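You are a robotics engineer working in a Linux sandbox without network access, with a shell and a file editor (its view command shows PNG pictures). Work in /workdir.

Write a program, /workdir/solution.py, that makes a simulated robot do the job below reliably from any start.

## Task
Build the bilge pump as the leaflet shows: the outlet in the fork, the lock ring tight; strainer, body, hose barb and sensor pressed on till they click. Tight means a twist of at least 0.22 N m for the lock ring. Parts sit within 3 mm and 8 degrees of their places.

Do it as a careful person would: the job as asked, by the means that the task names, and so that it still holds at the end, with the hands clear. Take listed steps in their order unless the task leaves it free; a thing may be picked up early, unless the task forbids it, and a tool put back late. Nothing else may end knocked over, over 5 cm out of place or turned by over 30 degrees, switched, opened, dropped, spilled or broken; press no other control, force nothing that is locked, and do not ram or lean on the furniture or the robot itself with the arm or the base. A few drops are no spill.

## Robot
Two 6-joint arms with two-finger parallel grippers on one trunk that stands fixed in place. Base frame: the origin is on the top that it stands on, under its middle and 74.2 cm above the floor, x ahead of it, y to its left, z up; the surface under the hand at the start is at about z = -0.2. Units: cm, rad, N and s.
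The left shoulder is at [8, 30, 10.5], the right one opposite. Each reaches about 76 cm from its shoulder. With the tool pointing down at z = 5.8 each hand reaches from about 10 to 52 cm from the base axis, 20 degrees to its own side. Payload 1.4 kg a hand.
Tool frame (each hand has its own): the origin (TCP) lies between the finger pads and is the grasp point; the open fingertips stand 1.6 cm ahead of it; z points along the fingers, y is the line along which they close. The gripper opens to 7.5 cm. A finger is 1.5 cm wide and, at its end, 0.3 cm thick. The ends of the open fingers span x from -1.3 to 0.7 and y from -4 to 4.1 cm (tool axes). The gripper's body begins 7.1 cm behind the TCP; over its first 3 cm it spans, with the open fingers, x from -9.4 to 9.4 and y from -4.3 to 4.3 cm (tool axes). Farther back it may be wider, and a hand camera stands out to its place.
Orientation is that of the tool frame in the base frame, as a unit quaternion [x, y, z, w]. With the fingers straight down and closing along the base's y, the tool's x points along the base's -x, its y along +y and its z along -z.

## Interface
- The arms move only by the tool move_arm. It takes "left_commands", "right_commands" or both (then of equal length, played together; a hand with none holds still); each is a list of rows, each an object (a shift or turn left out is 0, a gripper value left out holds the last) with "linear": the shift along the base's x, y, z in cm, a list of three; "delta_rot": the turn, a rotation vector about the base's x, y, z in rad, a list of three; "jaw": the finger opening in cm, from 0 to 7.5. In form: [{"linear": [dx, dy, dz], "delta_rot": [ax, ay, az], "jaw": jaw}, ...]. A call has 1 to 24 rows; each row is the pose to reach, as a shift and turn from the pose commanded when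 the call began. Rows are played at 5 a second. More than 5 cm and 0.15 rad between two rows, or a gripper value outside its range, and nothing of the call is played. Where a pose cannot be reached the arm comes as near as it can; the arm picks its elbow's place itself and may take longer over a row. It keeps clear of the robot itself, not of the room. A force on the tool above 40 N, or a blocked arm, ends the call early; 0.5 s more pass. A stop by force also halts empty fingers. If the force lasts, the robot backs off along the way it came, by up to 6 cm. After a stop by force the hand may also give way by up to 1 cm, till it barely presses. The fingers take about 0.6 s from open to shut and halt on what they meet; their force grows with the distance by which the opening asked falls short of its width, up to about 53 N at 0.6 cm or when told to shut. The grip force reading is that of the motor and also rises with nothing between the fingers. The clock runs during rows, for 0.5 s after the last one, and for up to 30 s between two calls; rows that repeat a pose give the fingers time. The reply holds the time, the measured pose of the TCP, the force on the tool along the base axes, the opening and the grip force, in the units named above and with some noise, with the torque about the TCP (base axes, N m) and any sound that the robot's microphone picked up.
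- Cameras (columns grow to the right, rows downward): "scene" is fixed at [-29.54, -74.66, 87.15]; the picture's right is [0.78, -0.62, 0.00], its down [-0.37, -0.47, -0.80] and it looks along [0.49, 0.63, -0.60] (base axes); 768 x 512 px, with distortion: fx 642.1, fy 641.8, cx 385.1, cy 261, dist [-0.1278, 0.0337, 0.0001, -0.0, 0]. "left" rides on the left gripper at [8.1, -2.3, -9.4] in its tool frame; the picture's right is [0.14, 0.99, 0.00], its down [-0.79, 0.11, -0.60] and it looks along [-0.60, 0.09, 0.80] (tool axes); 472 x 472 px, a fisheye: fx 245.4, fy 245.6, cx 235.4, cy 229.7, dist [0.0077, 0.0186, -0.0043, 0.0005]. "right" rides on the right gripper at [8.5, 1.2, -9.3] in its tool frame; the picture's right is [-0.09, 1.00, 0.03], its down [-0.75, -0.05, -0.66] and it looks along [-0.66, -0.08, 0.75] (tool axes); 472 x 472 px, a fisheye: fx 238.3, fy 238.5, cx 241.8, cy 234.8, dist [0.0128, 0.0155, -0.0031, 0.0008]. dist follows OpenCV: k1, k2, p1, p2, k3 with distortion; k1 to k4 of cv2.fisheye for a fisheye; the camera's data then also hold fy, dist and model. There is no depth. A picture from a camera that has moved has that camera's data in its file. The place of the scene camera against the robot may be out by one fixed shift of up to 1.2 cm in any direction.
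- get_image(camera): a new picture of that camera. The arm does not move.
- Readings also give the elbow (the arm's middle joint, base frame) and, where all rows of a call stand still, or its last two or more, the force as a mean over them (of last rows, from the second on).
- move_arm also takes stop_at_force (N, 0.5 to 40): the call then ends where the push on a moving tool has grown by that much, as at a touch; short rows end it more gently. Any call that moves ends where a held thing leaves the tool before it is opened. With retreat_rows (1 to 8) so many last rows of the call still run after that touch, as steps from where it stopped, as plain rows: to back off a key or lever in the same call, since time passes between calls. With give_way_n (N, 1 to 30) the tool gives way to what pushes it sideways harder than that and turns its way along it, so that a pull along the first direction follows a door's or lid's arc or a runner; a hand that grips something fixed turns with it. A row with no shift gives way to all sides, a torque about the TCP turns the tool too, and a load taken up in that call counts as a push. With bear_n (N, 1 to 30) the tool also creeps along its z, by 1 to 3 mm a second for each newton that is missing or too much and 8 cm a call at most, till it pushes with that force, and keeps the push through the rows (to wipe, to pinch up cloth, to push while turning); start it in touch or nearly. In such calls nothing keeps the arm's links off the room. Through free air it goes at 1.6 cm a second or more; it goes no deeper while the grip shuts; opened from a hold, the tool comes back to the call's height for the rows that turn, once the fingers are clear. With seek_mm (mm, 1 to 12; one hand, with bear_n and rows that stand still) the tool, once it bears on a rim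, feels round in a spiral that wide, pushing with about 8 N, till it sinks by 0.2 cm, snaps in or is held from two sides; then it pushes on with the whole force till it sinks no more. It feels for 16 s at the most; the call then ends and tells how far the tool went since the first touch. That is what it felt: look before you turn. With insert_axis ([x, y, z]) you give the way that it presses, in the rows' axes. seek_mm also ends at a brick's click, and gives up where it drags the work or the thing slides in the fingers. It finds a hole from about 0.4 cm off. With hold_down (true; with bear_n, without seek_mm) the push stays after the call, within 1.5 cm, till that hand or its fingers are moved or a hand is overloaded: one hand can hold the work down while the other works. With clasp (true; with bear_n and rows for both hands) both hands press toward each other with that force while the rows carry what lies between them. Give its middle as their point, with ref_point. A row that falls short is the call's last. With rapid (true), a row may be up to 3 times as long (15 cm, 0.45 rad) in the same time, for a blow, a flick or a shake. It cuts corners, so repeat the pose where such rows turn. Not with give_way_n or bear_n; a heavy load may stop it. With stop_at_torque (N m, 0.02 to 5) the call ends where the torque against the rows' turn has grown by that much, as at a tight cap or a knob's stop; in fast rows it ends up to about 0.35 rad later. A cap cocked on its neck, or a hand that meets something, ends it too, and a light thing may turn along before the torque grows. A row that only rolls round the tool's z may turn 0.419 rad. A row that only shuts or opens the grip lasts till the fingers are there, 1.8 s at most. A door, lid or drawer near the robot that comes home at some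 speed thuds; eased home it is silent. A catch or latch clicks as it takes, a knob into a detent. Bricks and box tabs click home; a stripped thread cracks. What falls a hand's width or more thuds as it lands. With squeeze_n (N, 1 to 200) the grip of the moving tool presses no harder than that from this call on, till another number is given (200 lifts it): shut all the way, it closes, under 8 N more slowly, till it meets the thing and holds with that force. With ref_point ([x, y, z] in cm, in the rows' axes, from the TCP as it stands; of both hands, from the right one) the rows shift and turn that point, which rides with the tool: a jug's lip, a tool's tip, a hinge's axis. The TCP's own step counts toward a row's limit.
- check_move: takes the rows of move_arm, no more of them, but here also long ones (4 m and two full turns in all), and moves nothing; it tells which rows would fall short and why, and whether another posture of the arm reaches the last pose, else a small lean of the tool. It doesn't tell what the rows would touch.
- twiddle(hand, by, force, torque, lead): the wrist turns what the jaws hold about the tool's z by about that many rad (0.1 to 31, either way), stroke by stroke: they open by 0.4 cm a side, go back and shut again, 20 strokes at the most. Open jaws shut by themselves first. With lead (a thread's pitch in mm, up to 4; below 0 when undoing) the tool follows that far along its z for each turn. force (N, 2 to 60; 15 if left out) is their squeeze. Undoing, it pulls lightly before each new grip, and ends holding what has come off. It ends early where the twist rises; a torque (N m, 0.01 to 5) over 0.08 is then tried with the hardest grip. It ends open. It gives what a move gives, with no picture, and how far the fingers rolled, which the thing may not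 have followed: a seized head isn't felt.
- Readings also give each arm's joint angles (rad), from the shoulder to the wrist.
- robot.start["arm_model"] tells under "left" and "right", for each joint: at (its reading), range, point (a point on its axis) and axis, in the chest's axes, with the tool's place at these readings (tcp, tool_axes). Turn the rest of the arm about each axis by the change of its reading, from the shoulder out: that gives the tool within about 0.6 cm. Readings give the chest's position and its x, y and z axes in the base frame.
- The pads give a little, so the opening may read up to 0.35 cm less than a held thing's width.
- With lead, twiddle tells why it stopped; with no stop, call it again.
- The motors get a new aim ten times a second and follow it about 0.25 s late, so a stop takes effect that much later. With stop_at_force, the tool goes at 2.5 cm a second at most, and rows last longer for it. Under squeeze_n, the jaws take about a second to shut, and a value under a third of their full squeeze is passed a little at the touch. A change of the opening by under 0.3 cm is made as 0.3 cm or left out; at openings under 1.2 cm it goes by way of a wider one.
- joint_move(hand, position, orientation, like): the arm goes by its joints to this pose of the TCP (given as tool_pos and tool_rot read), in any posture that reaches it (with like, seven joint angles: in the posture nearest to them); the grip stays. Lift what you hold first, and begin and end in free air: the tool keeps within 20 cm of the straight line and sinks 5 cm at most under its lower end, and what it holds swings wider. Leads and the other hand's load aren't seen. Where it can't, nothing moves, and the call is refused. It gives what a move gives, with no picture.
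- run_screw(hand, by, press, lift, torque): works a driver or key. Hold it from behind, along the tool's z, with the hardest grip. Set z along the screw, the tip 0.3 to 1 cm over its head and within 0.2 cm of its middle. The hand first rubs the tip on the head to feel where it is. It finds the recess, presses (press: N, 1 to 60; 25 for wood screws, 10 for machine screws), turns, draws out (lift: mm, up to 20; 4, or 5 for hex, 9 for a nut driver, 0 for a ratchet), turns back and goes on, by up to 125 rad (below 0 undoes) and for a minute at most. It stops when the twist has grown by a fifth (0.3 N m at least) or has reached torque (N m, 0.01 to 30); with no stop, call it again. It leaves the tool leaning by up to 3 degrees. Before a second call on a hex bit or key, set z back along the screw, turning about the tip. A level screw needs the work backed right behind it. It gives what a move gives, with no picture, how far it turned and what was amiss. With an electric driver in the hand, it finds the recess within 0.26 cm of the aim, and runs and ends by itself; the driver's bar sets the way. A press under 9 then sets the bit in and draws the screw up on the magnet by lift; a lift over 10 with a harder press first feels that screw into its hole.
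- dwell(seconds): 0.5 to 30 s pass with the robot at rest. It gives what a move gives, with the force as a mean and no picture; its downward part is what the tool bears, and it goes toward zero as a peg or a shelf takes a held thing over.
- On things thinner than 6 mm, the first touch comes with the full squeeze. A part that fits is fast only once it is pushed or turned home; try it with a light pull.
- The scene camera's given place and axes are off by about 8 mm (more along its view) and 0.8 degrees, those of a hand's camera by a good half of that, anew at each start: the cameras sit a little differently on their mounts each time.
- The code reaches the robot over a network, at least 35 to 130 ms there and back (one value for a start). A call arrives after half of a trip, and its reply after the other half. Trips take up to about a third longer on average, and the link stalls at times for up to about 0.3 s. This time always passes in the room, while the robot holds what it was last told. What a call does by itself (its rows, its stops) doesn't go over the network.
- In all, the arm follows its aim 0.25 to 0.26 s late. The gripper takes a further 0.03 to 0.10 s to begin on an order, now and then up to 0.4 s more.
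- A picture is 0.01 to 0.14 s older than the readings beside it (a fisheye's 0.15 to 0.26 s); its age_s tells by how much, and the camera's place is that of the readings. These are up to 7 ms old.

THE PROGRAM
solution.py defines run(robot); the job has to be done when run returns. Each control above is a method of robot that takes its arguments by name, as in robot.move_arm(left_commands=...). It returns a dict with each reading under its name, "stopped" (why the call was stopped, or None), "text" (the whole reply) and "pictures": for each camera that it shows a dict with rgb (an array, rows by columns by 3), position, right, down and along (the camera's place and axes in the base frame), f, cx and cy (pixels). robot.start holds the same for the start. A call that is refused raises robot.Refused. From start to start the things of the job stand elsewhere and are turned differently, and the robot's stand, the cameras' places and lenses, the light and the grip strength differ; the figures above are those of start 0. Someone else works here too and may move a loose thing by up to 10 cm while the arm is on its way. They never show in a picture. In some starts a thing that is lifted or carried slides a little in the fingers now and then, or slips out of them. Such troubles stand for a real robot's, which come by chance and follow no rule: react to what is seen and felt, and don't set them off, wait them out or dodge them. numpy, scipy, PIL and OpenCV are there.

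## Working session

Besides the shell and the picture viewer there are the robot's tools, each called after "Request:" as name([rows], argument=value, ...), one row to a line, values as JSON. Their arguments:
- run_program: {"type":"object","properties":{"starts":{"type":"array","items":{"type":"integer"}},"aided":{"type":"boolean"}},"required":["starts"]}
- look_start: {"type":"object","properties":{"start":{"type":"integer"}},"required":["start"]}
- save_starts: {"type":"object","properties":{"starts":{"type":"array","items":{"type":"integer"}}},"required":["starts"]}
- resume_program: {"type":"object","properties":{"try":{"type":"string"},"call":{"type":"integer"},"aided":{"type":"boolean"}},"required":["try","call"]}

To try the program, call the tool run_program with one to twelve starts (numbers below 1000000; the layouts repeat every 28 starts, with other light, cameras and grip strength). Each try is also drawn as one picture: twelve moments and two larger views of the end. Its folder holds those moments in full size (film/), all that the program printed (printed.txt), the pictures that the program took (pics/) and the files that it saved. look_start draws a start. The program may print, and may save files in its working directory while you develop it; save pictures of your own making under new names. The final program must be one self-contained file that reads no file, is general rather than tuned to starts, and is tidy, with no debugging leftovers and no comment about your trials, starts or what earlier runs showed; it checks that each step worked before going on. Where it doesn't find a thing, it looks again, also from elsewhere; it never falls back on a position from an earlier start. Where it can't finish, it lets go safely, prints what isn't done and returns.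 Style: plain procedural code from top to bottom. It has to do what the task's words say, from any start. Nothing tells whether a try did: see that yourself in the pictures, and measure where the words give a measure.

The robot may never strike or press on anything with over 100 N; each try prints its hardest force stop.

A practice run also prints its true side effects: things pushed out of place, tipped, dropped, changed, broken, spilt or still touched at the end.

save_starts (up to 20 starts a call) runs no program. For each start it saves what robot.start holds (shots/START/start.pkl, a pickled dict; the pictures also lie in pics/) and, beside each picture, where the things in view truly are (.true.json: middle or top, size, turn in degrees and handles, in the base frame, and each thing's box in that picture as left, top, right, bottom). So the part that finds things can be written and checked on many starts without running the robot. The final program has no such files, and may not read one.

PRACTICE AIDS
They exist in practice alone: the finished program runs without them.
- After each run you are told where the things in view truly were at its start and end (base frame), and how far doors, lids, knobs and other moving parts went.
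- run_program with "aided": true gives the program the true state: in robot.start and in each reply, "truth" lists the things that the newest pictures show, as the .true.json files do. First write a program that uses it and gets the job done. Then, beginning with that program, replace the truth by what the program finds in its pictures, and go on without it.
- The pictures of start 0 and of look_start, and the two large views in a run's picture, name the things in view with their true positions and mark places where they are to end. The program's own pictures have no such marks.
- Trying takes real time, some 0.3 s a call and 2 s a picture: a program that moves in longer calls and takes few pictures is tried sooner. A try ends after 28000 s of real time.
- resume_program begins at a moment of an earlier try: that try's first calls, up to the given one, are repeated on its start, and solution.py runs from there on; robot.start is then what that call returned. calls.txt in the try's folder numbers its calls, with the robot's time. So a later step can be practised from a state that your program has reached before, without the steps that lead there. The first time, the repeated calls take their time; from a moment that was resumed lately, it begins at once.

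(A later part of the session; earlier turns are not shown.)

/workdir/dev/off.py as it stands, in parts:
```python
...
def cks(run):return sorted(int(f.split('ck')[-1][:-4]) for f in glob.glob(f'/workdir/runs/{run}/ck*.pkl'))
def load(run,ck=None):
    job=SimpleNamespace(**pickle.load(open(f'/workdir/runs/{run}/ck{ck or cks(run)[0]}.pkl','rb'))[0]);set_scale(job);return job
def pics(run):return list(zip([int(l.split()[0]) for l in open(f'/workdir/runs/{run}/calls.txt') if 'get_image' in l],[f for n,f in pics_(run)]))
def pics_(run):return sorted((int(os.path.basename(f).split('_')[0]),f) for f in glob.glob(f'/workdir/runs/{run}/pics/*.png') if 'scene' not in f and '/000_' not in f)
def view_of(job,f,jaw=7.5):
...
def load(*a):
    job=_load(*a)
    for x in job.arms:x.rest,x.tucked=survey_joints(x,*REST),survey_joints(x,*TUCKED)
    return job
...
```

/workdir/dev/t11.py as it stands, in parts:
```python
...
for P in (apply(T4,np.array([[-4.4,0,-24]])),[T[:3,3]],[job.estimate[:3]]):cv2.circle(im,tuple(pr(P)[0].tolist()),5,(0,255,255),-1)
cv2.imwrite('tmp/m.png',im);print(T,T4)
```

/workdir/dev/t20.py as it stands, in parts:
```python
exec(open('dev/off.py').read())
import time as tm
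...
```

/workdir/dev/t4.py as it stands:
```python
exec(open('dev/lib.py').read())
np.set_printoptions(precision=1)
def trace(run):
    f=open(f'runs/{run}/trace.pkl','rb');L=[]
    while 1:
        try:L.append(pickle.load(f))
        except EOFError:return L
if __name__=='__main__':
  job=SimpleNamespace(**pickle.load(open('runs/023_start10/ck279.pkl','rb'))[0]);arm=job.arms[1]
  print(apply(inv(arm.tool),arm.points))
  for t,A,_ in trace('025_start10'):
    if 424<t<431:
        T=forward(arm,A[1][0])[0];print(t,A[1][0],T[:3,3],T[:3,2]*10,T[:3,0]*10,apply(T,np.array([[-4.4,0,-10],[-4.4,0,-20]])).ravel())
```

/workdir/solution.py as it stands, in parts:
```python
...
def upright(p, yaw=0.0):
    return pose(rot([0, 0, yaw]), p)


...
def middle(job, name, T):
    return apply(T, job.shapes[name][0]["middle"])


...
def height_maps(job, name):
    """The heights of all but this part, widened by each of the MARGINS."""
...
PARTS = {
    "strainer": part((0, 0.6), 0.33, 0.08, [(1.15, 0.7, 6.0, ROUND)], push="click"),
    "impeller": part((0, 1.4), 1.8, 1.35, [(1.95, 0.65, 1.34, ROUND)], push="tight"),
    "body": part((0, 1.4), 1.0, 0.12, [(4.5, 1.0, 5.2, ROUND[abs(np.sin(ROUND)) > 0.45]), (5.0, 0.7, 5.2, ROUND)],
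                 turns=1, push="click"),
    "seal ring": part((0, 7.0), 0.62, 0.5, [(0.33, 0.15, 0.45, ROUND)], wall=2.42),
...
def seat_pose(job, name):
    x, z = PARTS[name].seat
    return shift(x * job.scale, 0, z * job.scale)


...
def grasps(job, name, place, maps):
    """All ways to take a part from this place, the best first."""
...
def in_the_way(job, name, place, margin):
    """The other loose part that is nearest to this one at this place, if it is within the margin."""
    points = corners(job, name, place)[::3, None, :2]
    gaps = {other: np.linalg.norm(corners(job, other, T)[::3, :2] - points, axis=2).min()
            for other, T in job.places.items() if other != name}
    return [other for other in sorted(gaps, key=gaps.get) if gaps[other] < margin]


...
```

Request:
run_program(starts=[209,210,211,212,213,214,215,216,217,218,219,220])

```text
start 209: the program ran to its end; ended at 679 s after 525 calls; force stops 0; side effects: none; picture: runs/039_start209/film.png
truly, at the start (base frame, cm): impeller middle [41.4, -24.2, 1.0], turned -147.0 degrees; seal ring middle [21.7, -14.9, 0.0], turned 102.0 degrees; motor cartridge middle [26.6, -25.1, 2.9], turned 103.0 degrees; non-return insert middle [18.7, 8.0, 0.9], turned 22.0 degrees; strainer base middle [26.0, 28.1, 1.0], turned 30.0 degrees; pump body middle [38.8, 15.7, 2.7], turned 132.0 degrees; lock ring middle [46.9, 3.7, 0.7], turned 95.0 degrees; hose barb middle [23.6, -2.5, 1.2], turned -166.0 degrees; water level sensor middle [12.1, 1.8, 1.5], turned 1.0 degrees; red plug middle [41.9, -37.6, 0.5], turned -120.0 degrees; red lead middle [31.9, -41.9, 0.0]; red plug middle [42.6, -47.4, 0.5], turned -78.0 degrees; blue plug middle [40.3, -59.3, 0.5], turned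 -66.0 degrees; leaflet middle [66.3, -2.1, 12.5], turned -78.0 degrees
truly, at the end (base frame, cm): motor cartridge middle [33.6, 4.4, 8.6], turned 139.0 degrees; strainer base middle [33.6, 4.5, 1.6], turned 10.0 degrees; pump body middle [33.8, 2.4, 4.2], turned -85.0 degrees; lock ring middle [33.7, 4.5, 7.2], turned 19.0 degrees; hose barb middle [34.1, -1.1, 7.2], turned -159.0 degrees; water level sensor middle [34.9, -8.0, 2.1], turned -84.0 degrees; red lead middle [31.9, -41.9, 0.0]; red plug middle [42.6, -47.4, 0.5], turned -78.0 degrees; blue plug middle [40.3, -59.3, 0.5], turned -66.0 degrees; red plug middle [41.9, -37.6, 0.5], turned -120.0 degrees
The sensor: stopped in row 3 (right hand): the held thing left the tool; the commanded pose is now the measured one
The pump is built.

start 210: the program ran to its end; ended at 668 s after 533 calls; force stops 0; side effects: none; picture: runs/039_start210/film.png
truly, at the start (base frame, cm): impeller middle [47.3, 1.1, 0.8], turned -66.0 degrees; seal ring middle [43.3, -5.4, -0.1], turned -132.0 degrees; motor cartridge middle [21.6, -14.9, 2.6], turned 135.0 degrees; non-return insert middle [52.7, -11.8, 0.7], turned -41.0 degrees; strainer base middle [36.1, -12.0, 0.8], turned -97.0 degrees; pump body middle [48.0, 36.5, 2.4], turned 22.0 degrees; lock ring middle [46.0, 13.2, 0.6], turned -91.0 degrees; hose barb middle [25.8, 3.4, 1.0], turned -147.0 degrees; water level sensor middle [26.1, 16.7, 1.3], turned 175.0 degrees; red plug middle [34.3, -29.3, 0.4], turned -101.0 degrees; red plug middle [38.7, -38.0, 0.4], turned -84.0 degrees; red lead middle [26.0, -34.1, -0.1]; blue plug middle [34.0, -52.5, 0.4], turned -70.0 degrees; leaflet middle [68.0, 12.9, 13.4], turned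 -89.0 degrees
truly, at the end (base frame, cm): motor cartridge middle [35.7, 13.5, 7.9], turned 175.0 degrees; strainer base middle [35.7, 13.6, 1.4], turned -96.0 degrees; pump body middle [35.6, 11.6, 3.8], turned -92.0 degrees; lock ring middle [35.7, 13.6, 6.6], turned 129.0 degrees; hose barb middle [35.5, 8.3, 6.6], turned -58.0 degrees; water level sensor middle [35.5, 1.8, 1.9], turned -92.0 degrees; blue plug middle [34.0, -52.5, 0.4], turned -70.0 degrees; red lead middle [26.0, -34.1, -0.1]; red plug middle [38.7, -38.0, 0.4], turned -84.0 degrees; red plug middle [34.3, -29.3, 0.4], turned -101.0 degrees
The insert: stopped in row 2 (right hand): the held thing left the tool; the commanded pose is now the measured one
The pump is built.

start 211: the program ran to its end; ended at 625 s after 503 calls; force stops 0; side effects: none; picture: runs/039_start211/film.png
truly, at the start (base frame, cm): impeller middle [21.5, -10.7, 0.4], turned 27.0 degrees; seal ring middle [41.3, 11.7, -0.5], turned -157.0 degrees; motor cartridge middle [44.1, -2.8, 2.2], turned -105.0 degrees; non-return insert middle [13.6, -19.9, 0.3], turned -57.0 degrees; strainer base middle [23.1, -25.1, 0.4], turned 178.0 degrees; pump body middle [39.7, 24.6, 2.1], turned -91.0 degrees; lock ring middle [30.5, -17.5, 0.1], turned -169.0 degrees; hose barb middle [42.5, -18.0, 0.6], turned -129.0 degrees; water level sensor middle [18.8, 22.3, 0.9], turned -160.0 degrees; red plug middle [36.0, -38.7, 0.0], turned -141.0 degrees; red lead middle [26.2, -40.3, -0.5]; red plug middle [31.9, -54.4, 0.0], turned -161.0 degrees; blue plug middle [30.2, -59.7, -0.1], turned -73.0 degrees; leaflet middle [63.0, -2.4, 13.0], turned -94.0 degrees
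truly, at the end (base frame, cm): motor cartridge middle [31.7, 2.7, 7.7], turned -91.0 degrees; strainer base middle [31.7, 2.8, 1.0], turned -108.0 degrees; pump body middle [31.6, 0.7, 3.4], turned -91.0 degrees; lock ring middle [31.7, 2.8, 6.3], turned -149.0 degrees; hose barb middle [31.6, -2.6, 6.3], turned -7.0 degrees; water level sensor middle [31.6, -9.3, 1.5], turned 90.0 degrees; red plug middle [31.9, -54.4, 0.0], turned -161.0 degrees; red lead middle [26.2, -40.3, -0.5]; blue plug middle [30.2, -59.7, -0.1], turned -73.0 degrees; red plug middle [36.0, -38.7, 0.0], turned -141.0 degrees
The impeller: it is no longer where it was
The impeller: it has moved
The pump is built.

start 212: the program ran to its end; ended at 666 s after 502 calls; force stops 0; side effects: none; picture: runs/039_start212/film.png
truly, at the start (base frame, cm): impeller middle [36.9, -9.6, 0.5], turned -4.0 degrees; seal ring middle [44.3, 28.6, -0.5], turned 138.0 degrees; motor cartridge middle [12.3, -12.0, 2.3], turned 38.0 degrees; non-return insert middle [48.8, 1.5, 0.4], turned -53.0 degrees; strainer base middle [31.1, 33.5, 0.5], turned 169.0 degrees; pump body middle [14.6, 7.5, 2.1], turned 171.0 degrees; lock ring middle [47.7, 12.4, 0.2], turned 89.0 degrees; hose barb middle [30.7, -22.9, 0.6], turned -23.0 degrees; water level sensor middle [47.9, -15.9, 0.9], turned -119.0 degrees; red plug middle [35.9, -34.4, 0.0], turned -73.0 degrees; red plug middle [35.9, -39.7, 0.0], turned -44.0 degrees; blue plug middle [38.0, -45.7, 0.0], turned -75.0 degrees; red lead middle [26.5, -41.6, -0.5]; leaflet middle [67.7, 7.3, 12.3], turned -90.0 degrees
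truly, at the end (base frame, cm): motor cartridge middle [34.1, 13.3, 7.8], turned 35.0 degrees; strainer base middle [34.0, 13.3, 1.1], turned 79.0 degrees; pump body middle [34.0, 11.2, 3.5], turned -91.0 degrees; lock ring middle [34.1, 13.3, 6.5], turned 74.0 degrees; hose barb middle [34.0, 7.8, 6.5], turned 27.0 degrees; water level sensor middle [34.0, 1.0, 1.5], turned -90.0 degrees; red lead middle [26.5, -41.6, -0.5]; red plug middle [35.9, -39.7, 0.0], turned -44.0 degrees; blue plug middle [38.0, -45.7, 0.0], turned -75.0 degrees; red plug middle [35.9, -34.4, 0.0], turned -73.0 degrees
The pump is built.

start 213: the program ran to its end; ended at 638 s after 516 calls; force stops 0; side effects: none; picture: runs/039_start213/film.png
truly, at the start (base frame, cm): impeller middle [26.6, -1.3, 0.3], turned -133.0 degrees; seal ring middle [46.8, 2.4, -0.6], turned -94.0 degrees; motor cartridge middle [21.7, 5.6, 2.2], turned -23.0 degrees; non-return insert middle [41.7, 8.1, 0.2], turned -166.0 degrees; strainer base middle [24.3, -19.3, 0.3], turned -82.0 degrees; pump body middle [40.0, 28.1, 2.0], turned -162.0 degrees; lock ring middle [21.0, 27.9, 0.1], turned -179.0 degrees; hose barb middle [15.3, -4.0, 0.5], turned -132.0 degrees; water level sensor middle [45.8, 20.0, 0.8], turned 26.0 degrees; red plug middle [42.9, -31.2, -0.1], turned -93.0 degrees; red plug middle [39.4, -39.0, -0.1], turned -67.0 degrees; red lead middle [30.8, -36.2, -0.6]; blue plug middle [38.3, -48.0, -0.1], turned -55.0 degrees; leaflet middle [63.7, 18.8, 11.4], turned -85.0 degrees
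truly, at the end (base frame, cm): motor cartridge middle [34.4, 11.8, 7.5], turned -2.0 degrees; strainer base middle [34.5, 11.8, 0.9], turned -47.0 degrees; pump body middle [34.7, 9.8, 3.3], turned -85.0 degrees; lock ring middle [34.5, 11.8, 6.2], turned -43.0 degrees; hose barb middle [35.0, 6.5, 6.2], turned 13.0 degrees; water level sensor middle [35.7, -0.1, 1.4], turned 96.0 degrees; blue plug middle [38.3, -48.0, -0.1], turned -55.0 degrees; red lead middle [30.8, -36.2, -0.6]; red plug middle [39.4, -39.0, -0.1], turned -67.0 degrees; red plug middle [42.9, -31.2, -0.1], turned -93.0 degrees
The hose barb: it has moved
The sensor: it is no longer where it was
The pump is built.

start 214: the program ran to its end; ended at 631 s after 483 calls; force stops 0; side effects: none; picture: runs/039_start214/film.png
truly, at the start (base frame, cm): impeller middle [42.7, -34.9, 0.4], turned 81.0 degrees; seal ring middle [36.4, -25.0, -0.5], turned -67.0 degrees; motor cartridge middle [36.7, 5.0, 2.2], turned -120.0 degrees; non-return insert middle [20.6, -8.0, 0.3], turned -88.0 degrees; strainer base middle [9.4, -6.9, 0.4], turned -61.0 degrees; pump body middle [32.8, 12.2, 2.0], turned 16.0 degrees; lock ring middle [17.8, -0.6, 0.2], turned -175.0 degrees; hose barb middle [39.4, -12.0, 0.6], turned -14.0 degrees; water level sensor middle [22.9, -24.5, 0.9], turned 76.0 degrees; red plug middle [33.0, -38.4, 0.0], turned -70.0 degrees; red plug middle [40.3, -52.9, 0.0], turned -59.0 degrees; red lead middle [27.2, -50.3, -0.5]; leaflet middle [56.6, 7.1, 13.5], turned -87.0 degrees; blue plug middle [31.2, -61.4, 0.0], turned -90.0 degrees
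truly, at the end (base frame, cm): motor cartridge middle [28.4, 1.4, 7.4], turned -130.0 degrees; strainer base middle [28.5, 1.4, 1.0], turned 2.0 degrees; pump body middle [28.7, -0.6, 3.3], turned -85.0 degrees; lock ring middle [28.5, 1.4, 6.1], turned -72.0 degrees; hose barb middle [29.0, -3.8, 6.1], turned 11.0 degrees; water level sensor middle [29.7, -10.2, 1.5], turned 96.0 degrees; red lead middle [27.2, -50.3, -0.5]; red plug middle [33.0, -38.4, 0.0], turned -70.0 degrees; blue plug middle [31.2, -61.4, 0.0], turned -90.0 degrees; red plug middle [40.3, -52.9, 0.0], turned -59.0 degrees
The impeller: it is no longer where it was
The impeller: it has moved
The pump is built.

start 215: the program ran to its end; ended at 633 s after 481 calls; force stops 0; side effects: none; picture: runs/039_start215/film.png
truly, at the start (base frame, cm): impeller middle [17.4, -5.9, 1.1], turned 27.0 degrees; seal ring middle [14.7, 22.8, 0.1], turned 25.0 degrees; motor cartridge middle [28.4, -18.3, 2.9], turned -130.0 degrees; non-return insert middle [42.3, -26.1, 1.0], turned -36.0 degrees; strainer base middle [34.2, 19.7, 1.1], turned -155.0 degrees; pump body middle [23.8, 7.6, 2.7], turned -59.0 degrees; lock ring middle [53.2, 5.7, 0.8], turned -173.0 degrees; hose barb middle [25.3, -5.4, 1.2], turned 70.0 degrees; water level sensor middle [52.0, -17.1, 1.5], turned 43.0 degrees; red plug middle [39.2, -35.6, 0.6], turned -125.0 degrees; red lead middle [26.3, -39.3, 0.1]; red plug middle [33.9, -47.6, 0.6], turned -91.0 degrees; blue plug middle [30.4, -55.1, 0.6], turned -145.0 degrees; leaflet middle [68.9, -0.7, 13.4], turned -92.0 degrees
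truly, at the end (base frame, cm): motor cartridge middle [36.1, 4.6, 8.1], turned -106.0 degrees; strainer base middle [36.1, 4.6, 1.6], turned 158.0 degrees; pump body middle [36.0, 2.6, 4.0], turned -92.0 degrees; lock ring middle [36.1, 4.6, 6.8], turned -30.0 degrees; hose barb middle [35.9, -0.7, 6.8], turned 39.0 degrees; water level sensor middle [35.8, -7.2, 2.1], turned 88.0 degrees; red lead middle [26.3, -39.3, 0.1]; blue plug middle [30.4, -55.1, 0.6], turned -145.0 degrees; red plug middle [33.9, -47.6, 0.6], turned -91.0 degrees; red plug middle [39.2, -35.6, 0.6], turned -125.0 degrees
The pump is built.

start 216: the program ran to its end; ended at 684 s after 522 calls; force stops 0; side effects: none; picture: runs/039_start216/film.png
truly, at the start (base frame, cm): impeller middle [21.0, 37.7, 1.2], turned -171.0 degrees; seal ring middle [43.8, 44.2, 0.2], turned -174.0 degrees; motor cartridge middle [25.9, 22.7, 3.1], turned -136.0 degrees; non-return insert middle [25.6, 0.5, 1.1], turned 135.0 degrees; strainer base middle [32.5, 47.3, 1.2], turned -69.0 degrees; pump body middle [41.8, 27.5, 2.9], turned 120.0 degrees; lock ring middle [40.8, 8.2, 0.9], turned 139.0 degrees; hose barb middle [32.7, -2.8, 1.4], turned -26.0 degrees; water level sensor middle [14.4, -3.2, 1.7], turned -138.0 degrees; red plug middle [34.0, -17.0, 0.7], turned -95.0 degrees; red plug middle [30.4, -29.5, 0.7], turned -114.0 degrees; red lead middle [22.0, -20.0, 0.2]; blue plug middle [24.1, -33.4, 0.7], turned -140.0 degrees; leaflet middle [63.4, 15.9, 12.5], turned -90.0 degrees
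truly, at the end (base frame, cm): motor cartridge middle [35.3, 28.3, 8.6], turned -153.0 degrees; strainer base middle [35.3, 28.3, 1.8], turned -78.0 degrees; pump body middle [35.0, 26.3, 4.3], turned -98.0 degrees; lock ring middle [35.3, 28.3, 7.2], turned 61.0 degrees; hose barb middle [34.6, 22.9, 7.2], turned 21.0 degrees; water level sensor middle [33.8, 16.1, 2.3], turned -97.0 degrees; blue plug middle [24.1, -33.4, 0.7], turned -140.0 degrees; red plug middle [30.4, -29.5, 0.7], turned -114.0 degrees; red lead middle [22.0, -20.0, 0.2]; red plug middle [34.0, -17.0, 0.7], turned -95.0 degrees
The cartridge: it is no longer where it was
The pump is built.

start 217: the program ran to its end; ended at 662 s after 508 calls; force stops 0; side effects: none; picture: runs/039_start217/film.png
truly, at the start (base frame, cm): impeller middle [8.8, 9.7, 1.2], turned 0.0 degrees; seal ring middle [37.0, -13.2, 0.2], turned 176.0 degrees; motor cartridge middle [14.3, 4.6, 2.9], turned -99.0 degrees; non-return insert middle [0.6, -15.4, 1.1], turned -157.0 degrees; strainer base middle [25.3, 32.3, 1.2], turned -95.0 degrees; pump body middle [21.3, 19.9, 2.7], turned -91.0 degrees; lock ring middle [44.9, -21.8, 0.9], turned -2.0 degrees; hose barb middle [21.0, -16.4, 1.3], turned 163.0 degrees; water level sensor middle [27.7, -20.6, 1.6], turned -170.0 degrees; red plug middle [28.0, -32.6, 0.7], turned -63.0 degrees; red plug middle [36.1, -51.2, 0.7], turned -98.0 degrees; leaflet middle [55.4, 8.9, 13.6], turned -84.0 degrees; red lead middle [22.1, -44.4, 0.2]; blue plug middle [35.5, -58.5, 0.7], turned -61.0 degrees
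truly, at the end (base frame, cm): motor cartridge middle [24.6, 6.5, 8.1], turned -97.0 degrees; strainer base middle [24.6, 6.5, 1.7], turned 166.0 degrees; pump body middle [24.8, 4.5, 4.1], turned -84.0 degrees; lock ring middle [24.6, 6.5, 6.8], turned 102.0 degrees; hose barb middle [25.1, 1.3, 6.9], turned 44.0 degrees; water level sensor middle [25.9, -5.1, 2.2], turned 97.0 degrees; red lead middle [22.1, -44.4, 0.2]; red plug middle [36.1, -51.2, 0.7], turned -98.0 degrees; blue plug middle [35.5, -58.5, 0.7], turned -61.0 degrees; red plug middle [28.0, -32.6, 0.7], turned -63.0 degrees
The insert: the arm fell short
The pump is built.

start 218: the program ran to its end; ended at 573 s after 453 calls; force stops 0; side effects: none; picture: runs/039_start218/film.png
truly, at the start (base frame, cm): impeller middle [25.6, 21.2, 0.5], turned 84.0 degrees; seal ring middle [15.5, -3.3, -0.5], turned -153.0 degrees; motor cartridge middle [24.9, -6.1, 2.4], turned 64.0 degrees; non-return insert middle [42.0, 0.5, 0.4], turned 124.0 degrees; strainer base middle [43.0, 8.6, 0.5], turned 119.0 degrees; pump body middle [44.0, 22.3, 2.2], turned 147.0 degrees; lock ring middle [32.0, -18.7, 0.2], turned 80.0 degrees; hose barb middle [23.1, -29.3, 0.6], turned 108.0 degrees; water level sensor middle [15.3, 15.8, 1.0], turned 8.0 degrees; red plug middle [35.8, -31.6, 0.0], turned -38.0 degrees; red plug middle [40.9, -46.1, 0.0], turned -41.0 degrees; red lead middle [30.8, -46.0, -0.5]; leaflet middle [66.3, -10.1, 12.0], turned -88.0 degrees; blue plug middle [38.2, -61.1, 0.0], turned -35.0 degrees
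truly, at the end (base frame, cm): motor cartridge middle [32.5, 6.4, 7.9], turned 81.0 degrees; strainer base middle [32.4, 6.4, 1.1], turned 92.0 degrees; pump body middle [32.5, 4.4, 3.6], turned -87.0 degrees; lock ring middle [32.4, 6.4, 6.5], turned -164.0 degrees; hose barb middle [32.7, 0.9, 6.5], turned -109.0 degrees; water level sensor middle [33.2, -5.8, 1.6], turned -86.0 degrees; red lead middle [30.8, -46.0, -0.5]; red plug middle [40.9, -46.1, 0.0], turned -41.0 degrees; blue plug middle [38.2, -61.1, 0.0], turned -35.0 degrees; red plug middle [35.8, -31.6, 0.0], turned -38.0 degrees
The pump is built.

start 219: the program ran to its end; ended at 622 s after 491 calls; force stops 0; side effects: none; picture: runs/039_start219/film.png
truly, at the start (base frame, cm): impeller middle [40.4, -26.1, 0.7], turned 7.0 degrees; seal ring middle [31.7, 18.8, -0.2], turned 113.0 degrees; motor cartridge middle [33.7, -20.0, 2.5], turned 154.0 degrees; non-return insert middle [49.5, -9.5, 0.6], turned -140.0 degrees; strainer base middle [43.5, -17.3, 0.7], turned -51.0 degrees; pump body middle [16.3, 4.2, 2.3], turned -67.0 degrees; lock ring middle [43.2, 0.4, 0.5], turned -38.0 degrees; hose barb middle [22.2, -13.8, 0.9], turned 57.0 degrees; water level sensor middle [29.0, 30.4, 1.2], turned 151.0 degrees; red plug middle [32.4, -39.6, 0.3], turned -100.0 degrees; red plug middle [35.3, -47.8, 0.3], turned -88.0 degrees; red lead middle [23.3, -43.9, -0.2]; blue plug middle [41.0, -58.2, 0.3], turned -65.0 degrees; leaflet middle [61.9, 4.2, 13.2], turned -86.0 degrees
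truly, at the end (base frame, cm): motor cartridge middle [31.2, 3.7, 7.7], turned -175.0 degrees; strainer base middle [31.2, 3.7, 1.3], turned -19.0 degrees; pump body middle [31.4, 1.7, 3.6], turned -86.0 degrees; lock ring middle [31.2, 3.7, 6.4], turned -28.0 degrees; hose barb middle [31.6, -1.5, 6.4], turned 33.0 degrees; water level sensor middle [32.2, -7.9, 1.8], turned 96.0 degrees; red lead middle [23.3, -43.9, -0.2]; red plug middle [32.4, -39.6, 0.3], turned -100.0 degrees; red plug middle [35.3, -47.8, 0.3], turned -88.0 degrees; blue plug middle [41.0, -58.2, 0.3], turned -65.0 degrees
The pump is built.

start 220: the program ran to its end; ended at 640 s after 495 calls; force stops 0; side effects: none; picture: runs/039_start220/film.png
truly, at the start (base frame, cm): impeller middle [41.4, -21.3, 1.0], turned -4.0 degrees; seal ring middle [39.8, 3.0, 0.0], turned 94.0 degrees; motor cartridge middle [29.6, -24.1, 2.9], turned -80.0 degrees; strainer base middle [26.9, 28.2, 1.0], turned -74.0 degrees; pump body middle [20.1, 5.4, 2.7], turned 166.0 degrees; lock ring middle [43.6, 23.5, 0.7], turned 175.0 degrees; hose barb middle [25.3, -19.4, 1.2], turned -91.0 degrees; water level sensor middle [28.3, 12.4, 1.5], turned 149.0 degrees; red plug middle [31.6, -43.6, 0.6], turned -82.0 degrees; red plug middle [32.8, -47.4, 0.6], turned -33.0 degrees; red lead middle [23.5, -50.2, 0.0]; leaflet middle [60.5, 4.8, 13.9], turned -86.0 degrees; blue plug middle [32.2, -62.8, 0.5], turned -103.0 degrees
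truly, at the end (base frame, cm): motor cartridge middle [30.1, 1.3, 8.4], turned -47.0 degrees; strainer base middle [30.1, 1.4, 1.6], turned -160.0 degrees; pump body middle [30.2, -0.7, 4.1], turned -87.0 degrees; lock ring middle [30.1, 1.4, 7.0], turned 27.0 degrees; hose barb middle [30.4, -4.1, 7.0], turned -70.0 degrees; water level sensor middle [31.0, -10.8, 2.1], turned 94.0 degrees; red lead middle [23.5, -50.2, 0.0]; red plug middle [31.6, -43.6, 0.6], turned -82.0 degrees; red plug middle [32.8, -47.4, 0.6], turned -33.0 degrees; blue plug middle [32.2, -62.8, 0.5], turned -103.0 degrees
The pump is built.
```

View /workdir/runs/039_start217/film.png

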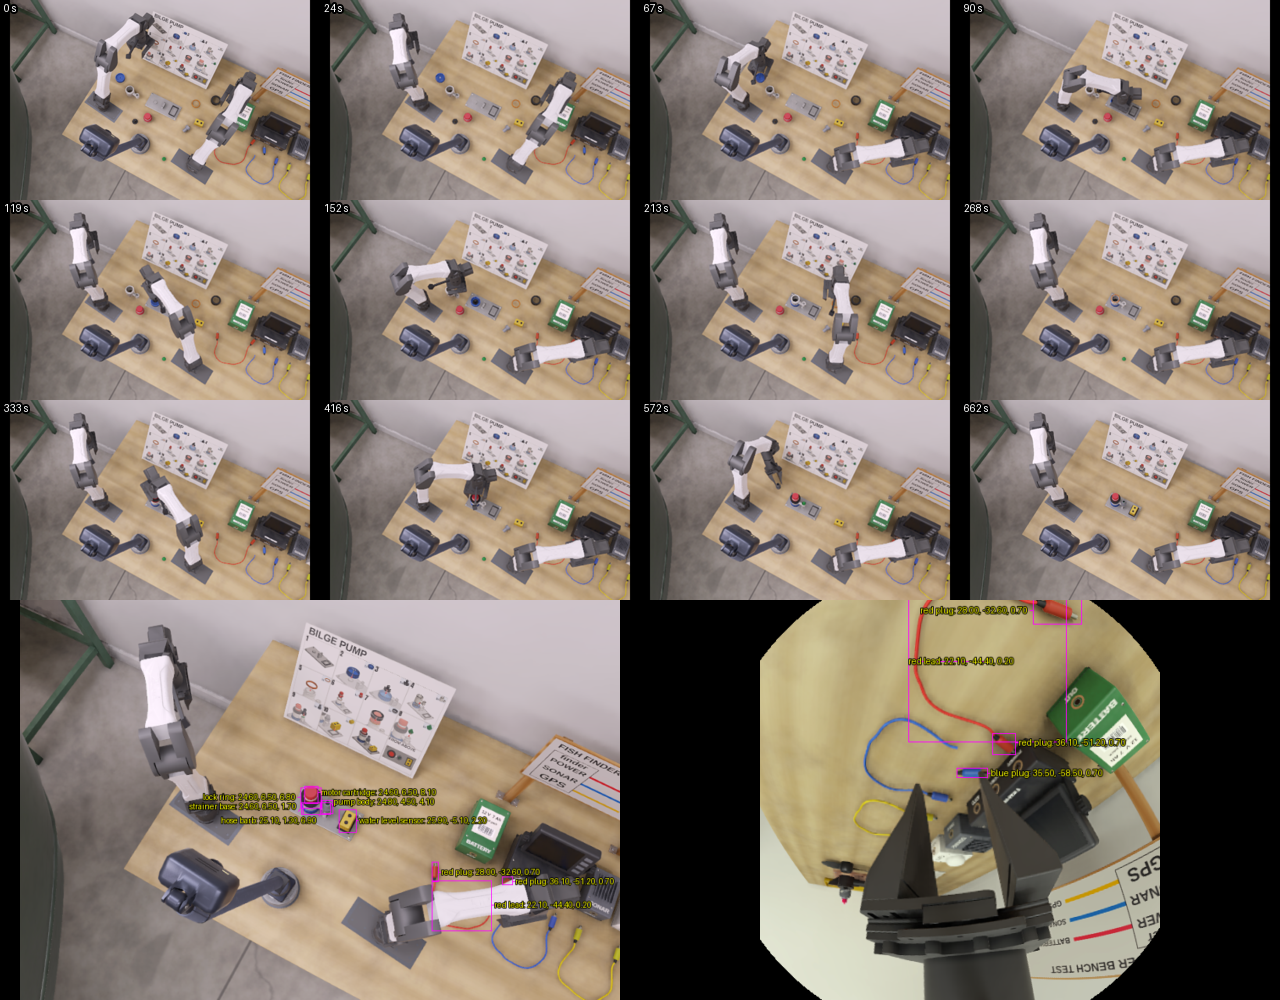

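```bash
cd /workdir; ls runs/039_start217 runs/039_start217/pics | head -30; ls runs/039_start217/pics | wc -l; ls shots | wc -l; ls shots/0 shots/0/pics; python3 -c "
import json
for t in json.load(open('shots/0/pics/000_scene.true.json')) if True else 0:
    print(str(t)[:300])
" | grep -i leaf
```

```text
runs/039_start217:
calls.txt
film
film.png
pics
printed.txt
solution.py

runs/039_start217/pics:
000_left.json
000_left.png
000_right.json
000_right.png
000_scene.json
000_scene.png
002_left.json
002_left.png
004_left.json
004_left.png
007_left.json
007_left.png
009_left.json
009_left.png
012_left.json
012_left.png
014_left.json
014_left.png
016_left.json
016_left.png
019_left.json
146
52
shots/0:
pics
start.pkl
th.pkl

shots/0/pics:
000_left.json
000_left.png
000_left.true.json
000_right.json
000_right.png
000_right.true.json
000_scene.json
000_scene.png
000_scene.true.json
```

```bash
cd /workdir && sed -n '36,70p' runs/039_start217/calls.txt | cut -c1-170; python3 -c "
import json
d=json.load(open('runs/039_start217/pics/019_left.json'));print(list(d))
d=json.load(open('shots/0/pics/000_scene.true.json'));print(type(d), str(d)[:600])"
```

```text
36 61.3 s check_move
37 63.6 s move_arm
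38 63.9 s get_image
39 64.9 s move_arm
40 65.9 s move_arm
41 66.2 s get_image
42 67.1 s move_arm
43 68.2 s move_arm
44 69.2 s move_arm
45 70.2 s move_arm
46 71.8 s move_arm
47 73.0 s move_arm
48 77.4 s move_arm
49 77.7 s get_image
50 79.1 s move_arm
51 79.4 s get_image
52 80.7 s move_arm
53 81.7 s move_arm
54 82.6 s move_arm
55 83.6 s move_arm
56 84.6 s move_arm
57 85.6 s move_arm
58 86.6 s move_arm
59 87.5 s move_arm
60 88.5 s move_arm
61 89.5 s move_arm
62 90.3 s move_arm
63 91.0 s move_arm
64 92.2 s move_arm
65 93.4 s move_arm
66 93.7 s get_image
67 99.2 s move_arm
68 99.3 s check_move
69 99.3 s check_move
70 105.0 s move_arm
['position', 'right', 'down', 'along', 'f', 'cx', 'cy', 'fy', 'dist', 'model', 'age_s']
<class 'dict'> {'time_s': 0.0, 'things': [{'name': 'impeller', 'centre': [19.5, 14.2, 1.0], 'size': [3.3, 3.3, 2.5], 'yaw': 77.0, 'tilt': 0, 'foot_top_z': [-0.2, 2.3], 'box': [308, 287, 324, 304]}, {'name': 'seal ring', 'centre': [29.8, 26.7, 0.1], 'size': [5.0, 5.0, 0.6], 'yaw': 150.0, 'tilt': 0, 'foot_top_z': [-0.2, 0.4], 'box': [313, 243, 335, 258]}, {'name': 'motor cartridge', 'centre': [22.8, -1.3, 2.9], 'size': [5.0, 5.0, 6.1], 'yaw': -131.0, 'tilt': 0, 'foot_top_z': [-0.2, 5.9], 'box': [361, 304, 386, 340]}, {'name': 'strainer base', 'centre': [41.6, 6.8, 1.0], 'size': [5.8, 5.8, 2.5], 'yaw': -159.0, 
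```

```bash
cd /workdir && cat > dev/seat.py <<'EOF'
"seat.py RUN:x,y ... -> tmp/m.png: the pictures taken after each part was let go at the pump (true strainer x,y)"
import sys,json,glob,cv2,numpy as np
rows=[]
for a in sys.argv[1:]:
    run,xy=a.split(':');P=np.array([*map(float,xy.split(',')),5.0]);P[1]-=2
    calls=[l.split() for l in open(f'runs/{run}/calls.txt') if l[0].isdigit()]
    F=sorted((f for f in glob.glob(f'runs/{run}/pics/*.png') if 'scene' not in f and '/000_' not in f),key=lambda f:int(f.split('/')[-1].split('_')[0]))
    k=-1;crops=[]
    for i,c in enumerate(calls):
        if c[-1]!='get_image':continue
        k+=1
        nxt=[d[-1] for d in calls[i+1:i+5]]
        if 'check_move' not in nxt or 'get_image' in nxt[:nxt.index('check_move')] or k<16:continue
        d=json.load(open(F[k][:-4]+'.json'));v=P-d['position']
        if np.linalg.norm(v)>24:continue
        p=np.array([v@d['right'],v@d['down'],v@d['along']]);th=np.arctan2(np.hypot(*p[:2]),p[2])
        u=np.array([d['cx'],d['cy']])+d['f']*th*p[:2]/np.hypot(*p[:2])
        im=cv2.getRectSubPix(cv2.imread(F[k]),(180,180),tuple(map(float,u)));crops.append(cv2.resize(im[::-1,::-1],(140,140),interpolation=cv2.INTER_AREA))
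    crops=(crops+[np.zeros((140,140,3),np.uint8)]*10)[:10];r=np.hstack(crops);cv2.putText(r,run[-3:],(2,14),0,.5,(0,0,255),2);rows.append(r)
cv2.imwrite('tmp/m.png',np.vstack(rows))
EOF
python3 dev/seat.py 039_start209:33.6,4.5 039_start210:35.7,13.6 039_start211:31.7,2.8 039_start212:34,13.3 039_start213:34.5,11.8 039_start214:28.5,1.4 039_start215:36.1,4.6 039_start216:35.3,28.3 039_start217:24.6,6.5 039_start218:32.4,6.4 039_start219:31.2,3.7 039_start220:30.1,1.4
cat > tmp/leaf.py <<'EOF'
import json,cv2,numpy as np,glob
out=[]
for s in sorted(int(p.split('/')[1]) for p in glob.glob('shots/*/pics')):
    d=json.load(open(f'shots/{s}/pics/000_scene.true.json'));b=[t['box'] for t in d['things'] if t['name']=='leaflet']
    if not b:continue
    l,t,r,bt=b[0];im=cv2.resize(cv2.imread(f'shots/{s}/pics/000_scene.png')[max(t,0):bt,max(l,0):r],(200,170));cv2.putText(im,str(s),(160,14),0,.5,(0,0,255),2);out.append(im)
out=out[:28]+out[-12:]
cv2.imwrite('tmp/leaf.png',np.vstack([np.hstack(out[i:i+8]) for i in range(0,40,8)]))
EOF
python3 tmp/leaf.py
```

```text
(no output)
```

View /workdir/tmp/m.png

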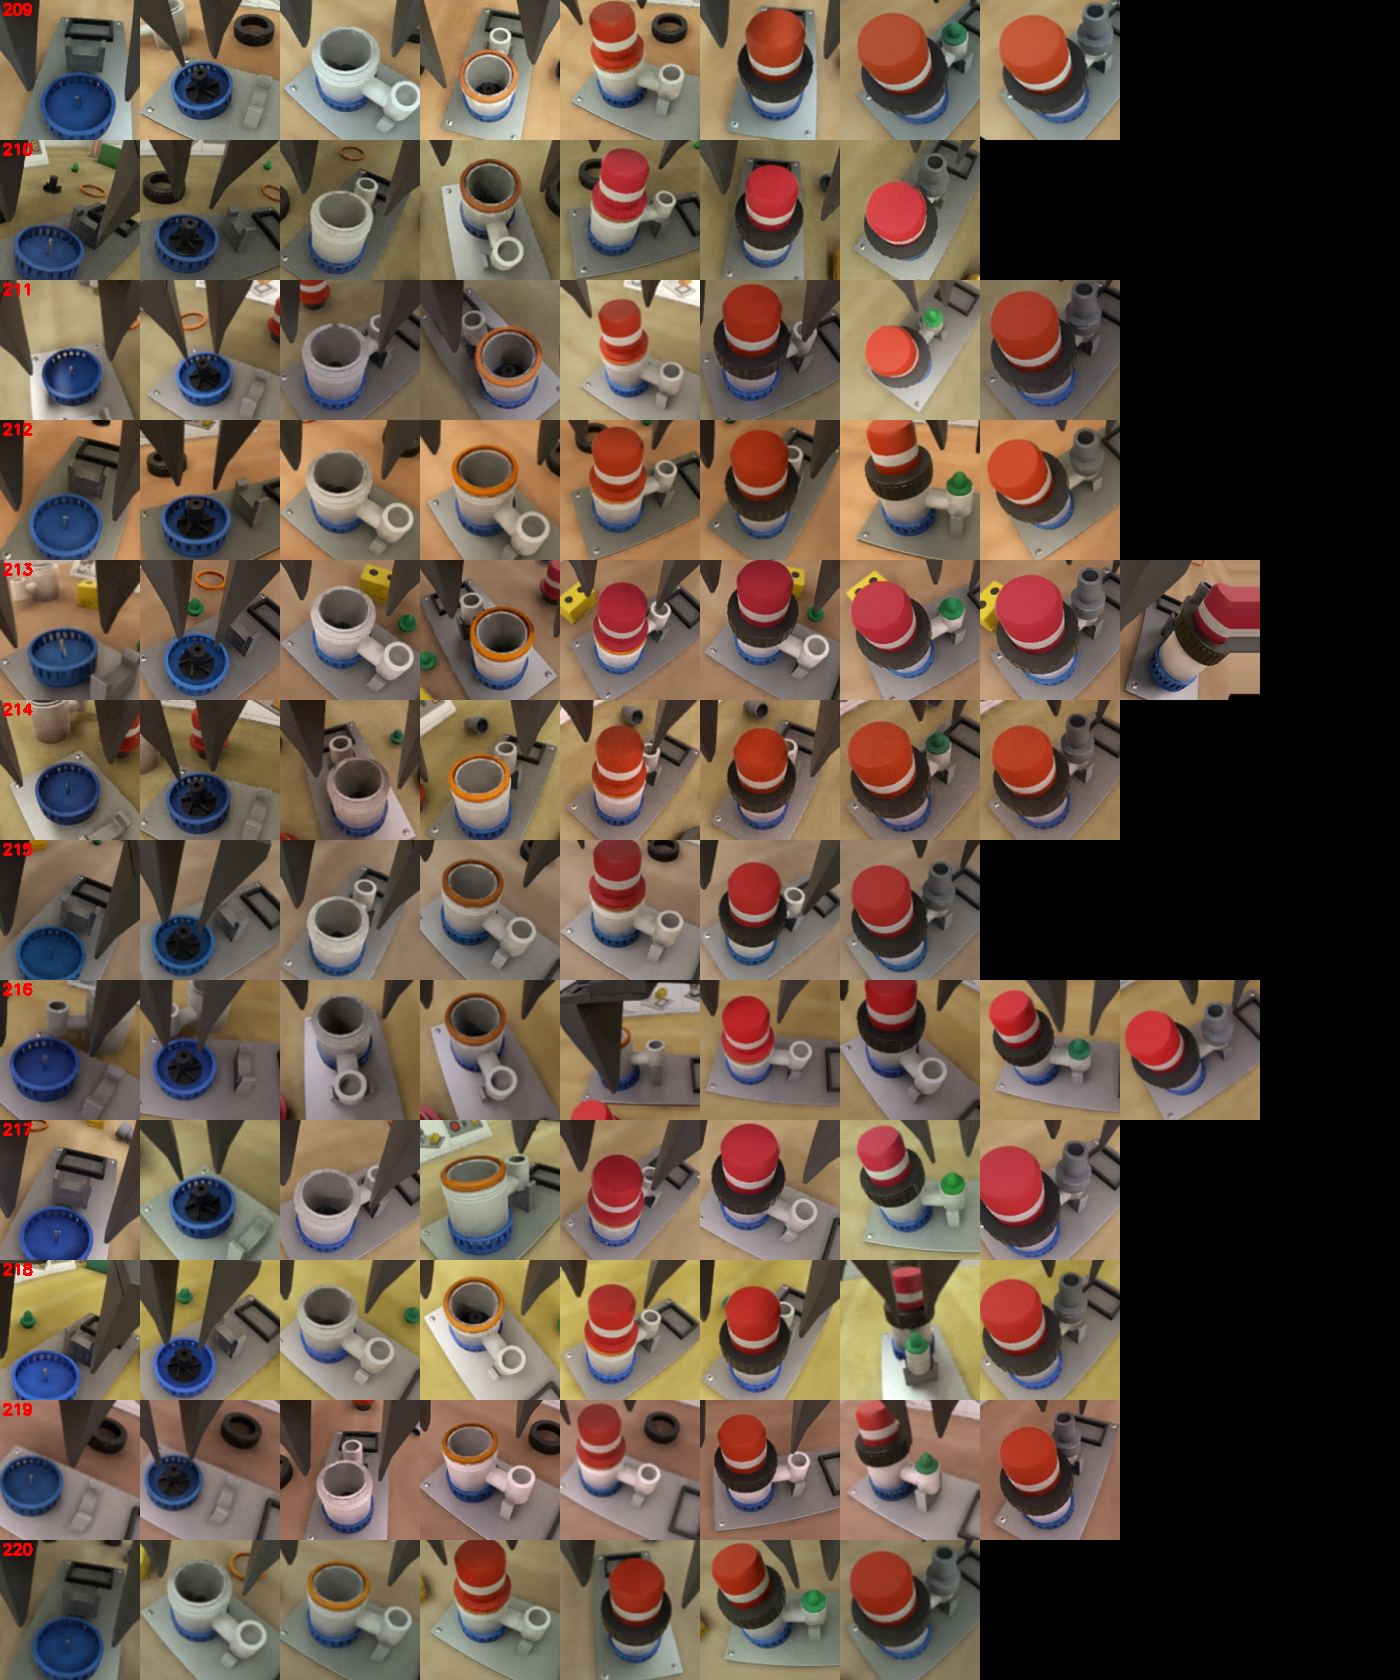

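View /workdir/tmp/leaf.png

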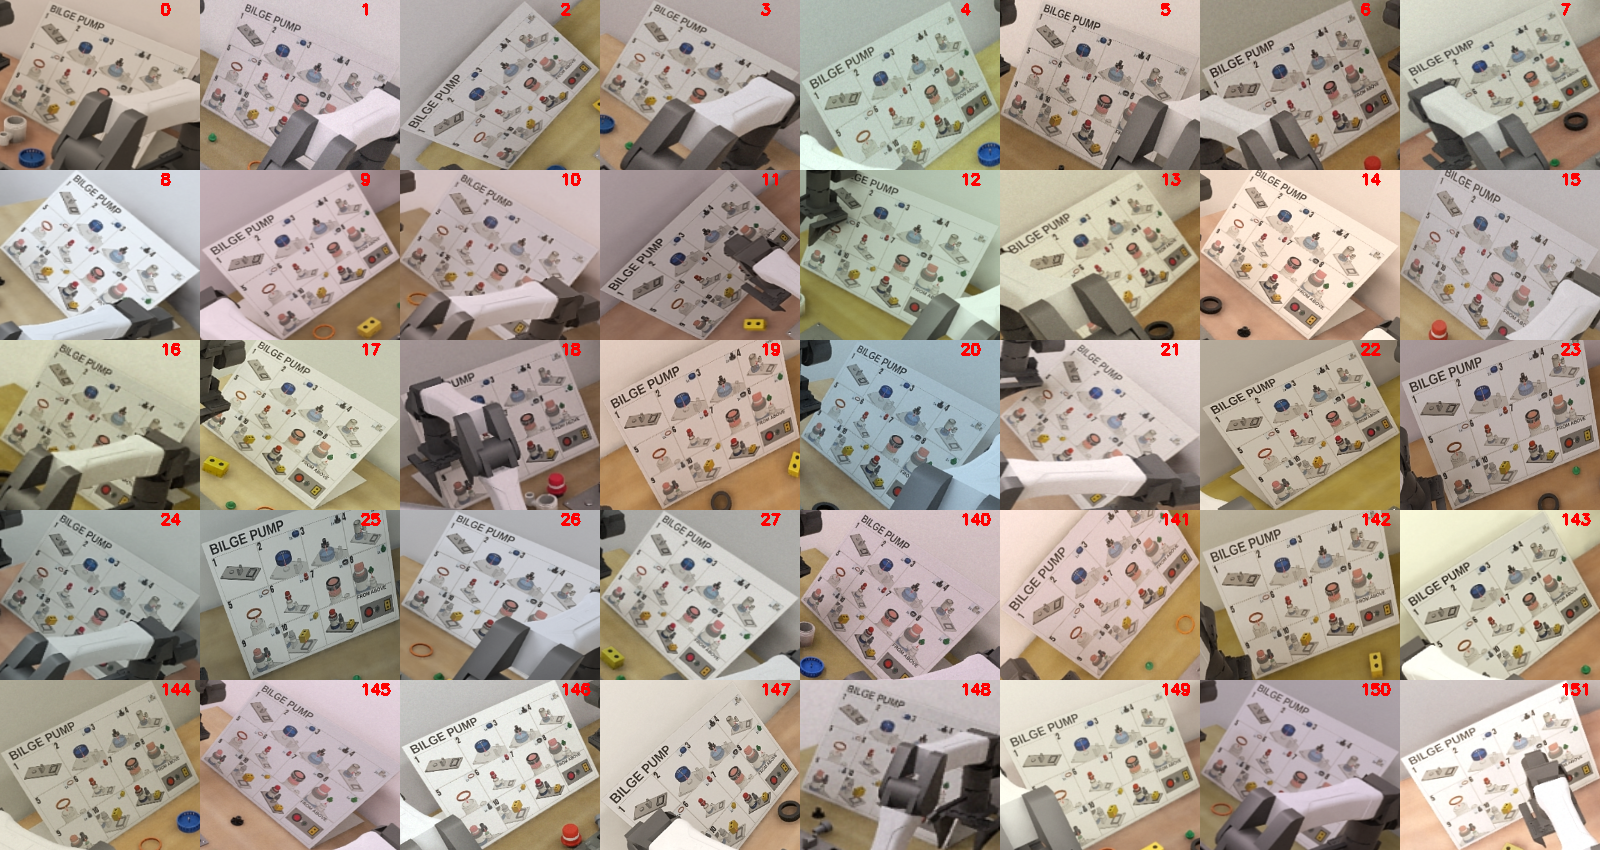

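```bash
cd /workdir && sed -i 's/calls\[i+1:i+5\]/calls[i+1:i+8]/; s/np.linalg.norm(v)>24/np.linalg.norm(v)>29/' dev/seat.py && python3 dev/seat.py 039_start210:35.7,13.6 039_start215:36.1,4.6 039_start220:30.1,1.4
```

```text
(no output)
```

View /workdir/tmp/m.png

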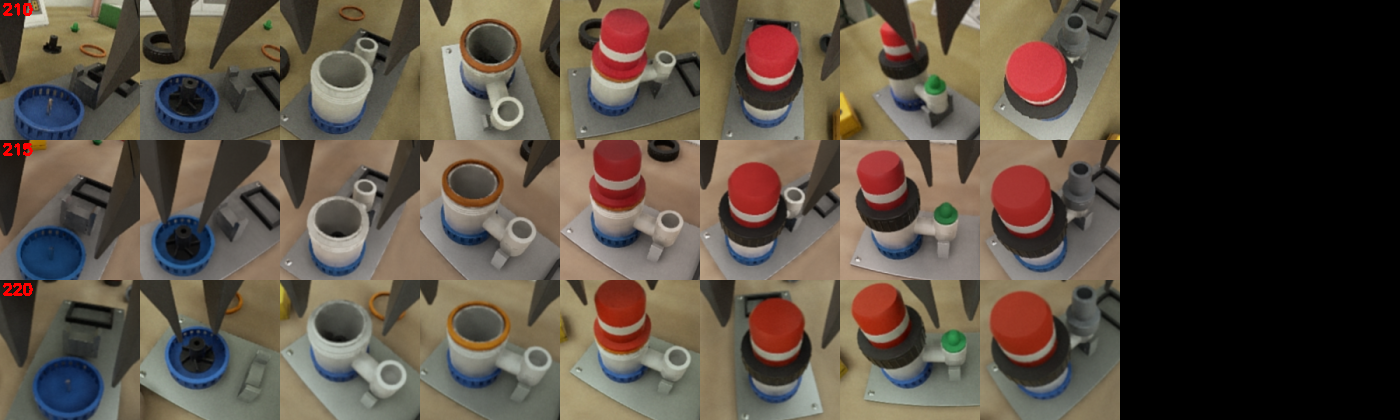

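```bash
cd /workdir && cat > dev/perm.py <<'EOF'
"every part at every slot of every layout: best grasp cost -> tmp/perm.txt"
exec(open('dev/off.py').read())
import copy
runs={}
for d in sorted(glob.glob('runs/03[2-8]_start*')):
    r=d[5:]
    if cks(r):
        j=load(r)
        if len(j.places)==9 and not j.built:runs[int(r.split('start')[1])%28]=r
rng=np.random.default_rng(0)
def swapped(job,name,slot,yaw):
    j=copy.copy(job);names=list(PARTS);i=names.index(name)
    j.built={o:seat_pose(job,o) for o in names[:i]};j.places={o:job.places[o].copy() for o in names[i:]}
    T=job.places[name].copy();T[:2,3]-=middle(job,name,T)[:2]
    j.places[name]=upright(np.r_[middle(job,slot,job.places[slot])[:2],0],yaw)@T
    if slot!=name:j.places.pop(slot,None)
    for o in in_the_way(j,name,j.places[name],1.5):del j.places[o]
    return j
if sys.argv[1:]==['all']:
  print(len(runs),flush=True)
  for L,r in sorted(runs.items()):
    job=load(r)
    for slot in PARTS:
        for name in PARTS:
            yaw=rng.uniform(-3.14,3.14);j=swapped(job,name,slot,yaw)
            g=grasps(j,name,j.places[name],height_maps(j,name))
            print(L,r,slot.replace(' ','_'),name.replace(' ','_'),round(yaw,2),*middle(job,slot,job.places[slot])[:2].round(1),round(g[0].cost,2) if g else 99,flush=True)
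EOF
(OMP_NUM_THREADS=1 nohup python3 dev/perm.py all > tmp/perm.txt 2>&1 &); sleep 45; head -20 tmp/perm.txt; cmp solution.py tmp/final_039.py
```

```text
28
0 038_start168 strainer strainer 0.86 42.0 5.9 0.24
0 038_start168 strainer impeller -1.45 42.0 5.9 0.25
0 038_start168 strainer body -2.88 42.0 5.9 0.3
0 038_start168 strainer seal_ring -3.04 42.0 5.9 0.23
0 038_start168 strainer cartridge 1.97 42.0 5.9 0.29
0 038_start168 strainer lock_ring 2.59 42.0 5.9 0.24
0 038_start168 strainer insert 0.67 42.0 5.9 0.26
0 038_start168 strainer hose_barb 1.44 42.0 5.9 0.36
0 038_start168 strainer sensor 0.27 42.0 5.9 0.29
0 038_start168 impeller strainer 2.73 19.9 13.6 0.12
0 038_start168 impeller impeller 1.98 19.9 13.6 0.13
0 038_start168 impeller body -3.12 19.9 13.6 0.17
0 038_start168 impeller seal_ring 2.24 19.9 13.6 0.11
0 038_start168 impeller cartridge -2.93 19.9 13.6 0.15
0 038_start168 impeller lock_ring 1.44 19.9 13.6 0.12
0 038_start168 impeller insert -2.04 19.9 13.6 0.13
0 038_start168 impeller hose_barb 2.28 19.9 13.6 1.05
0 038_start168 impeller sensor 0.26 19.9 13.6 0.48
0 038_start168 body strainer -1.26 45.4 15.8 0.23
```

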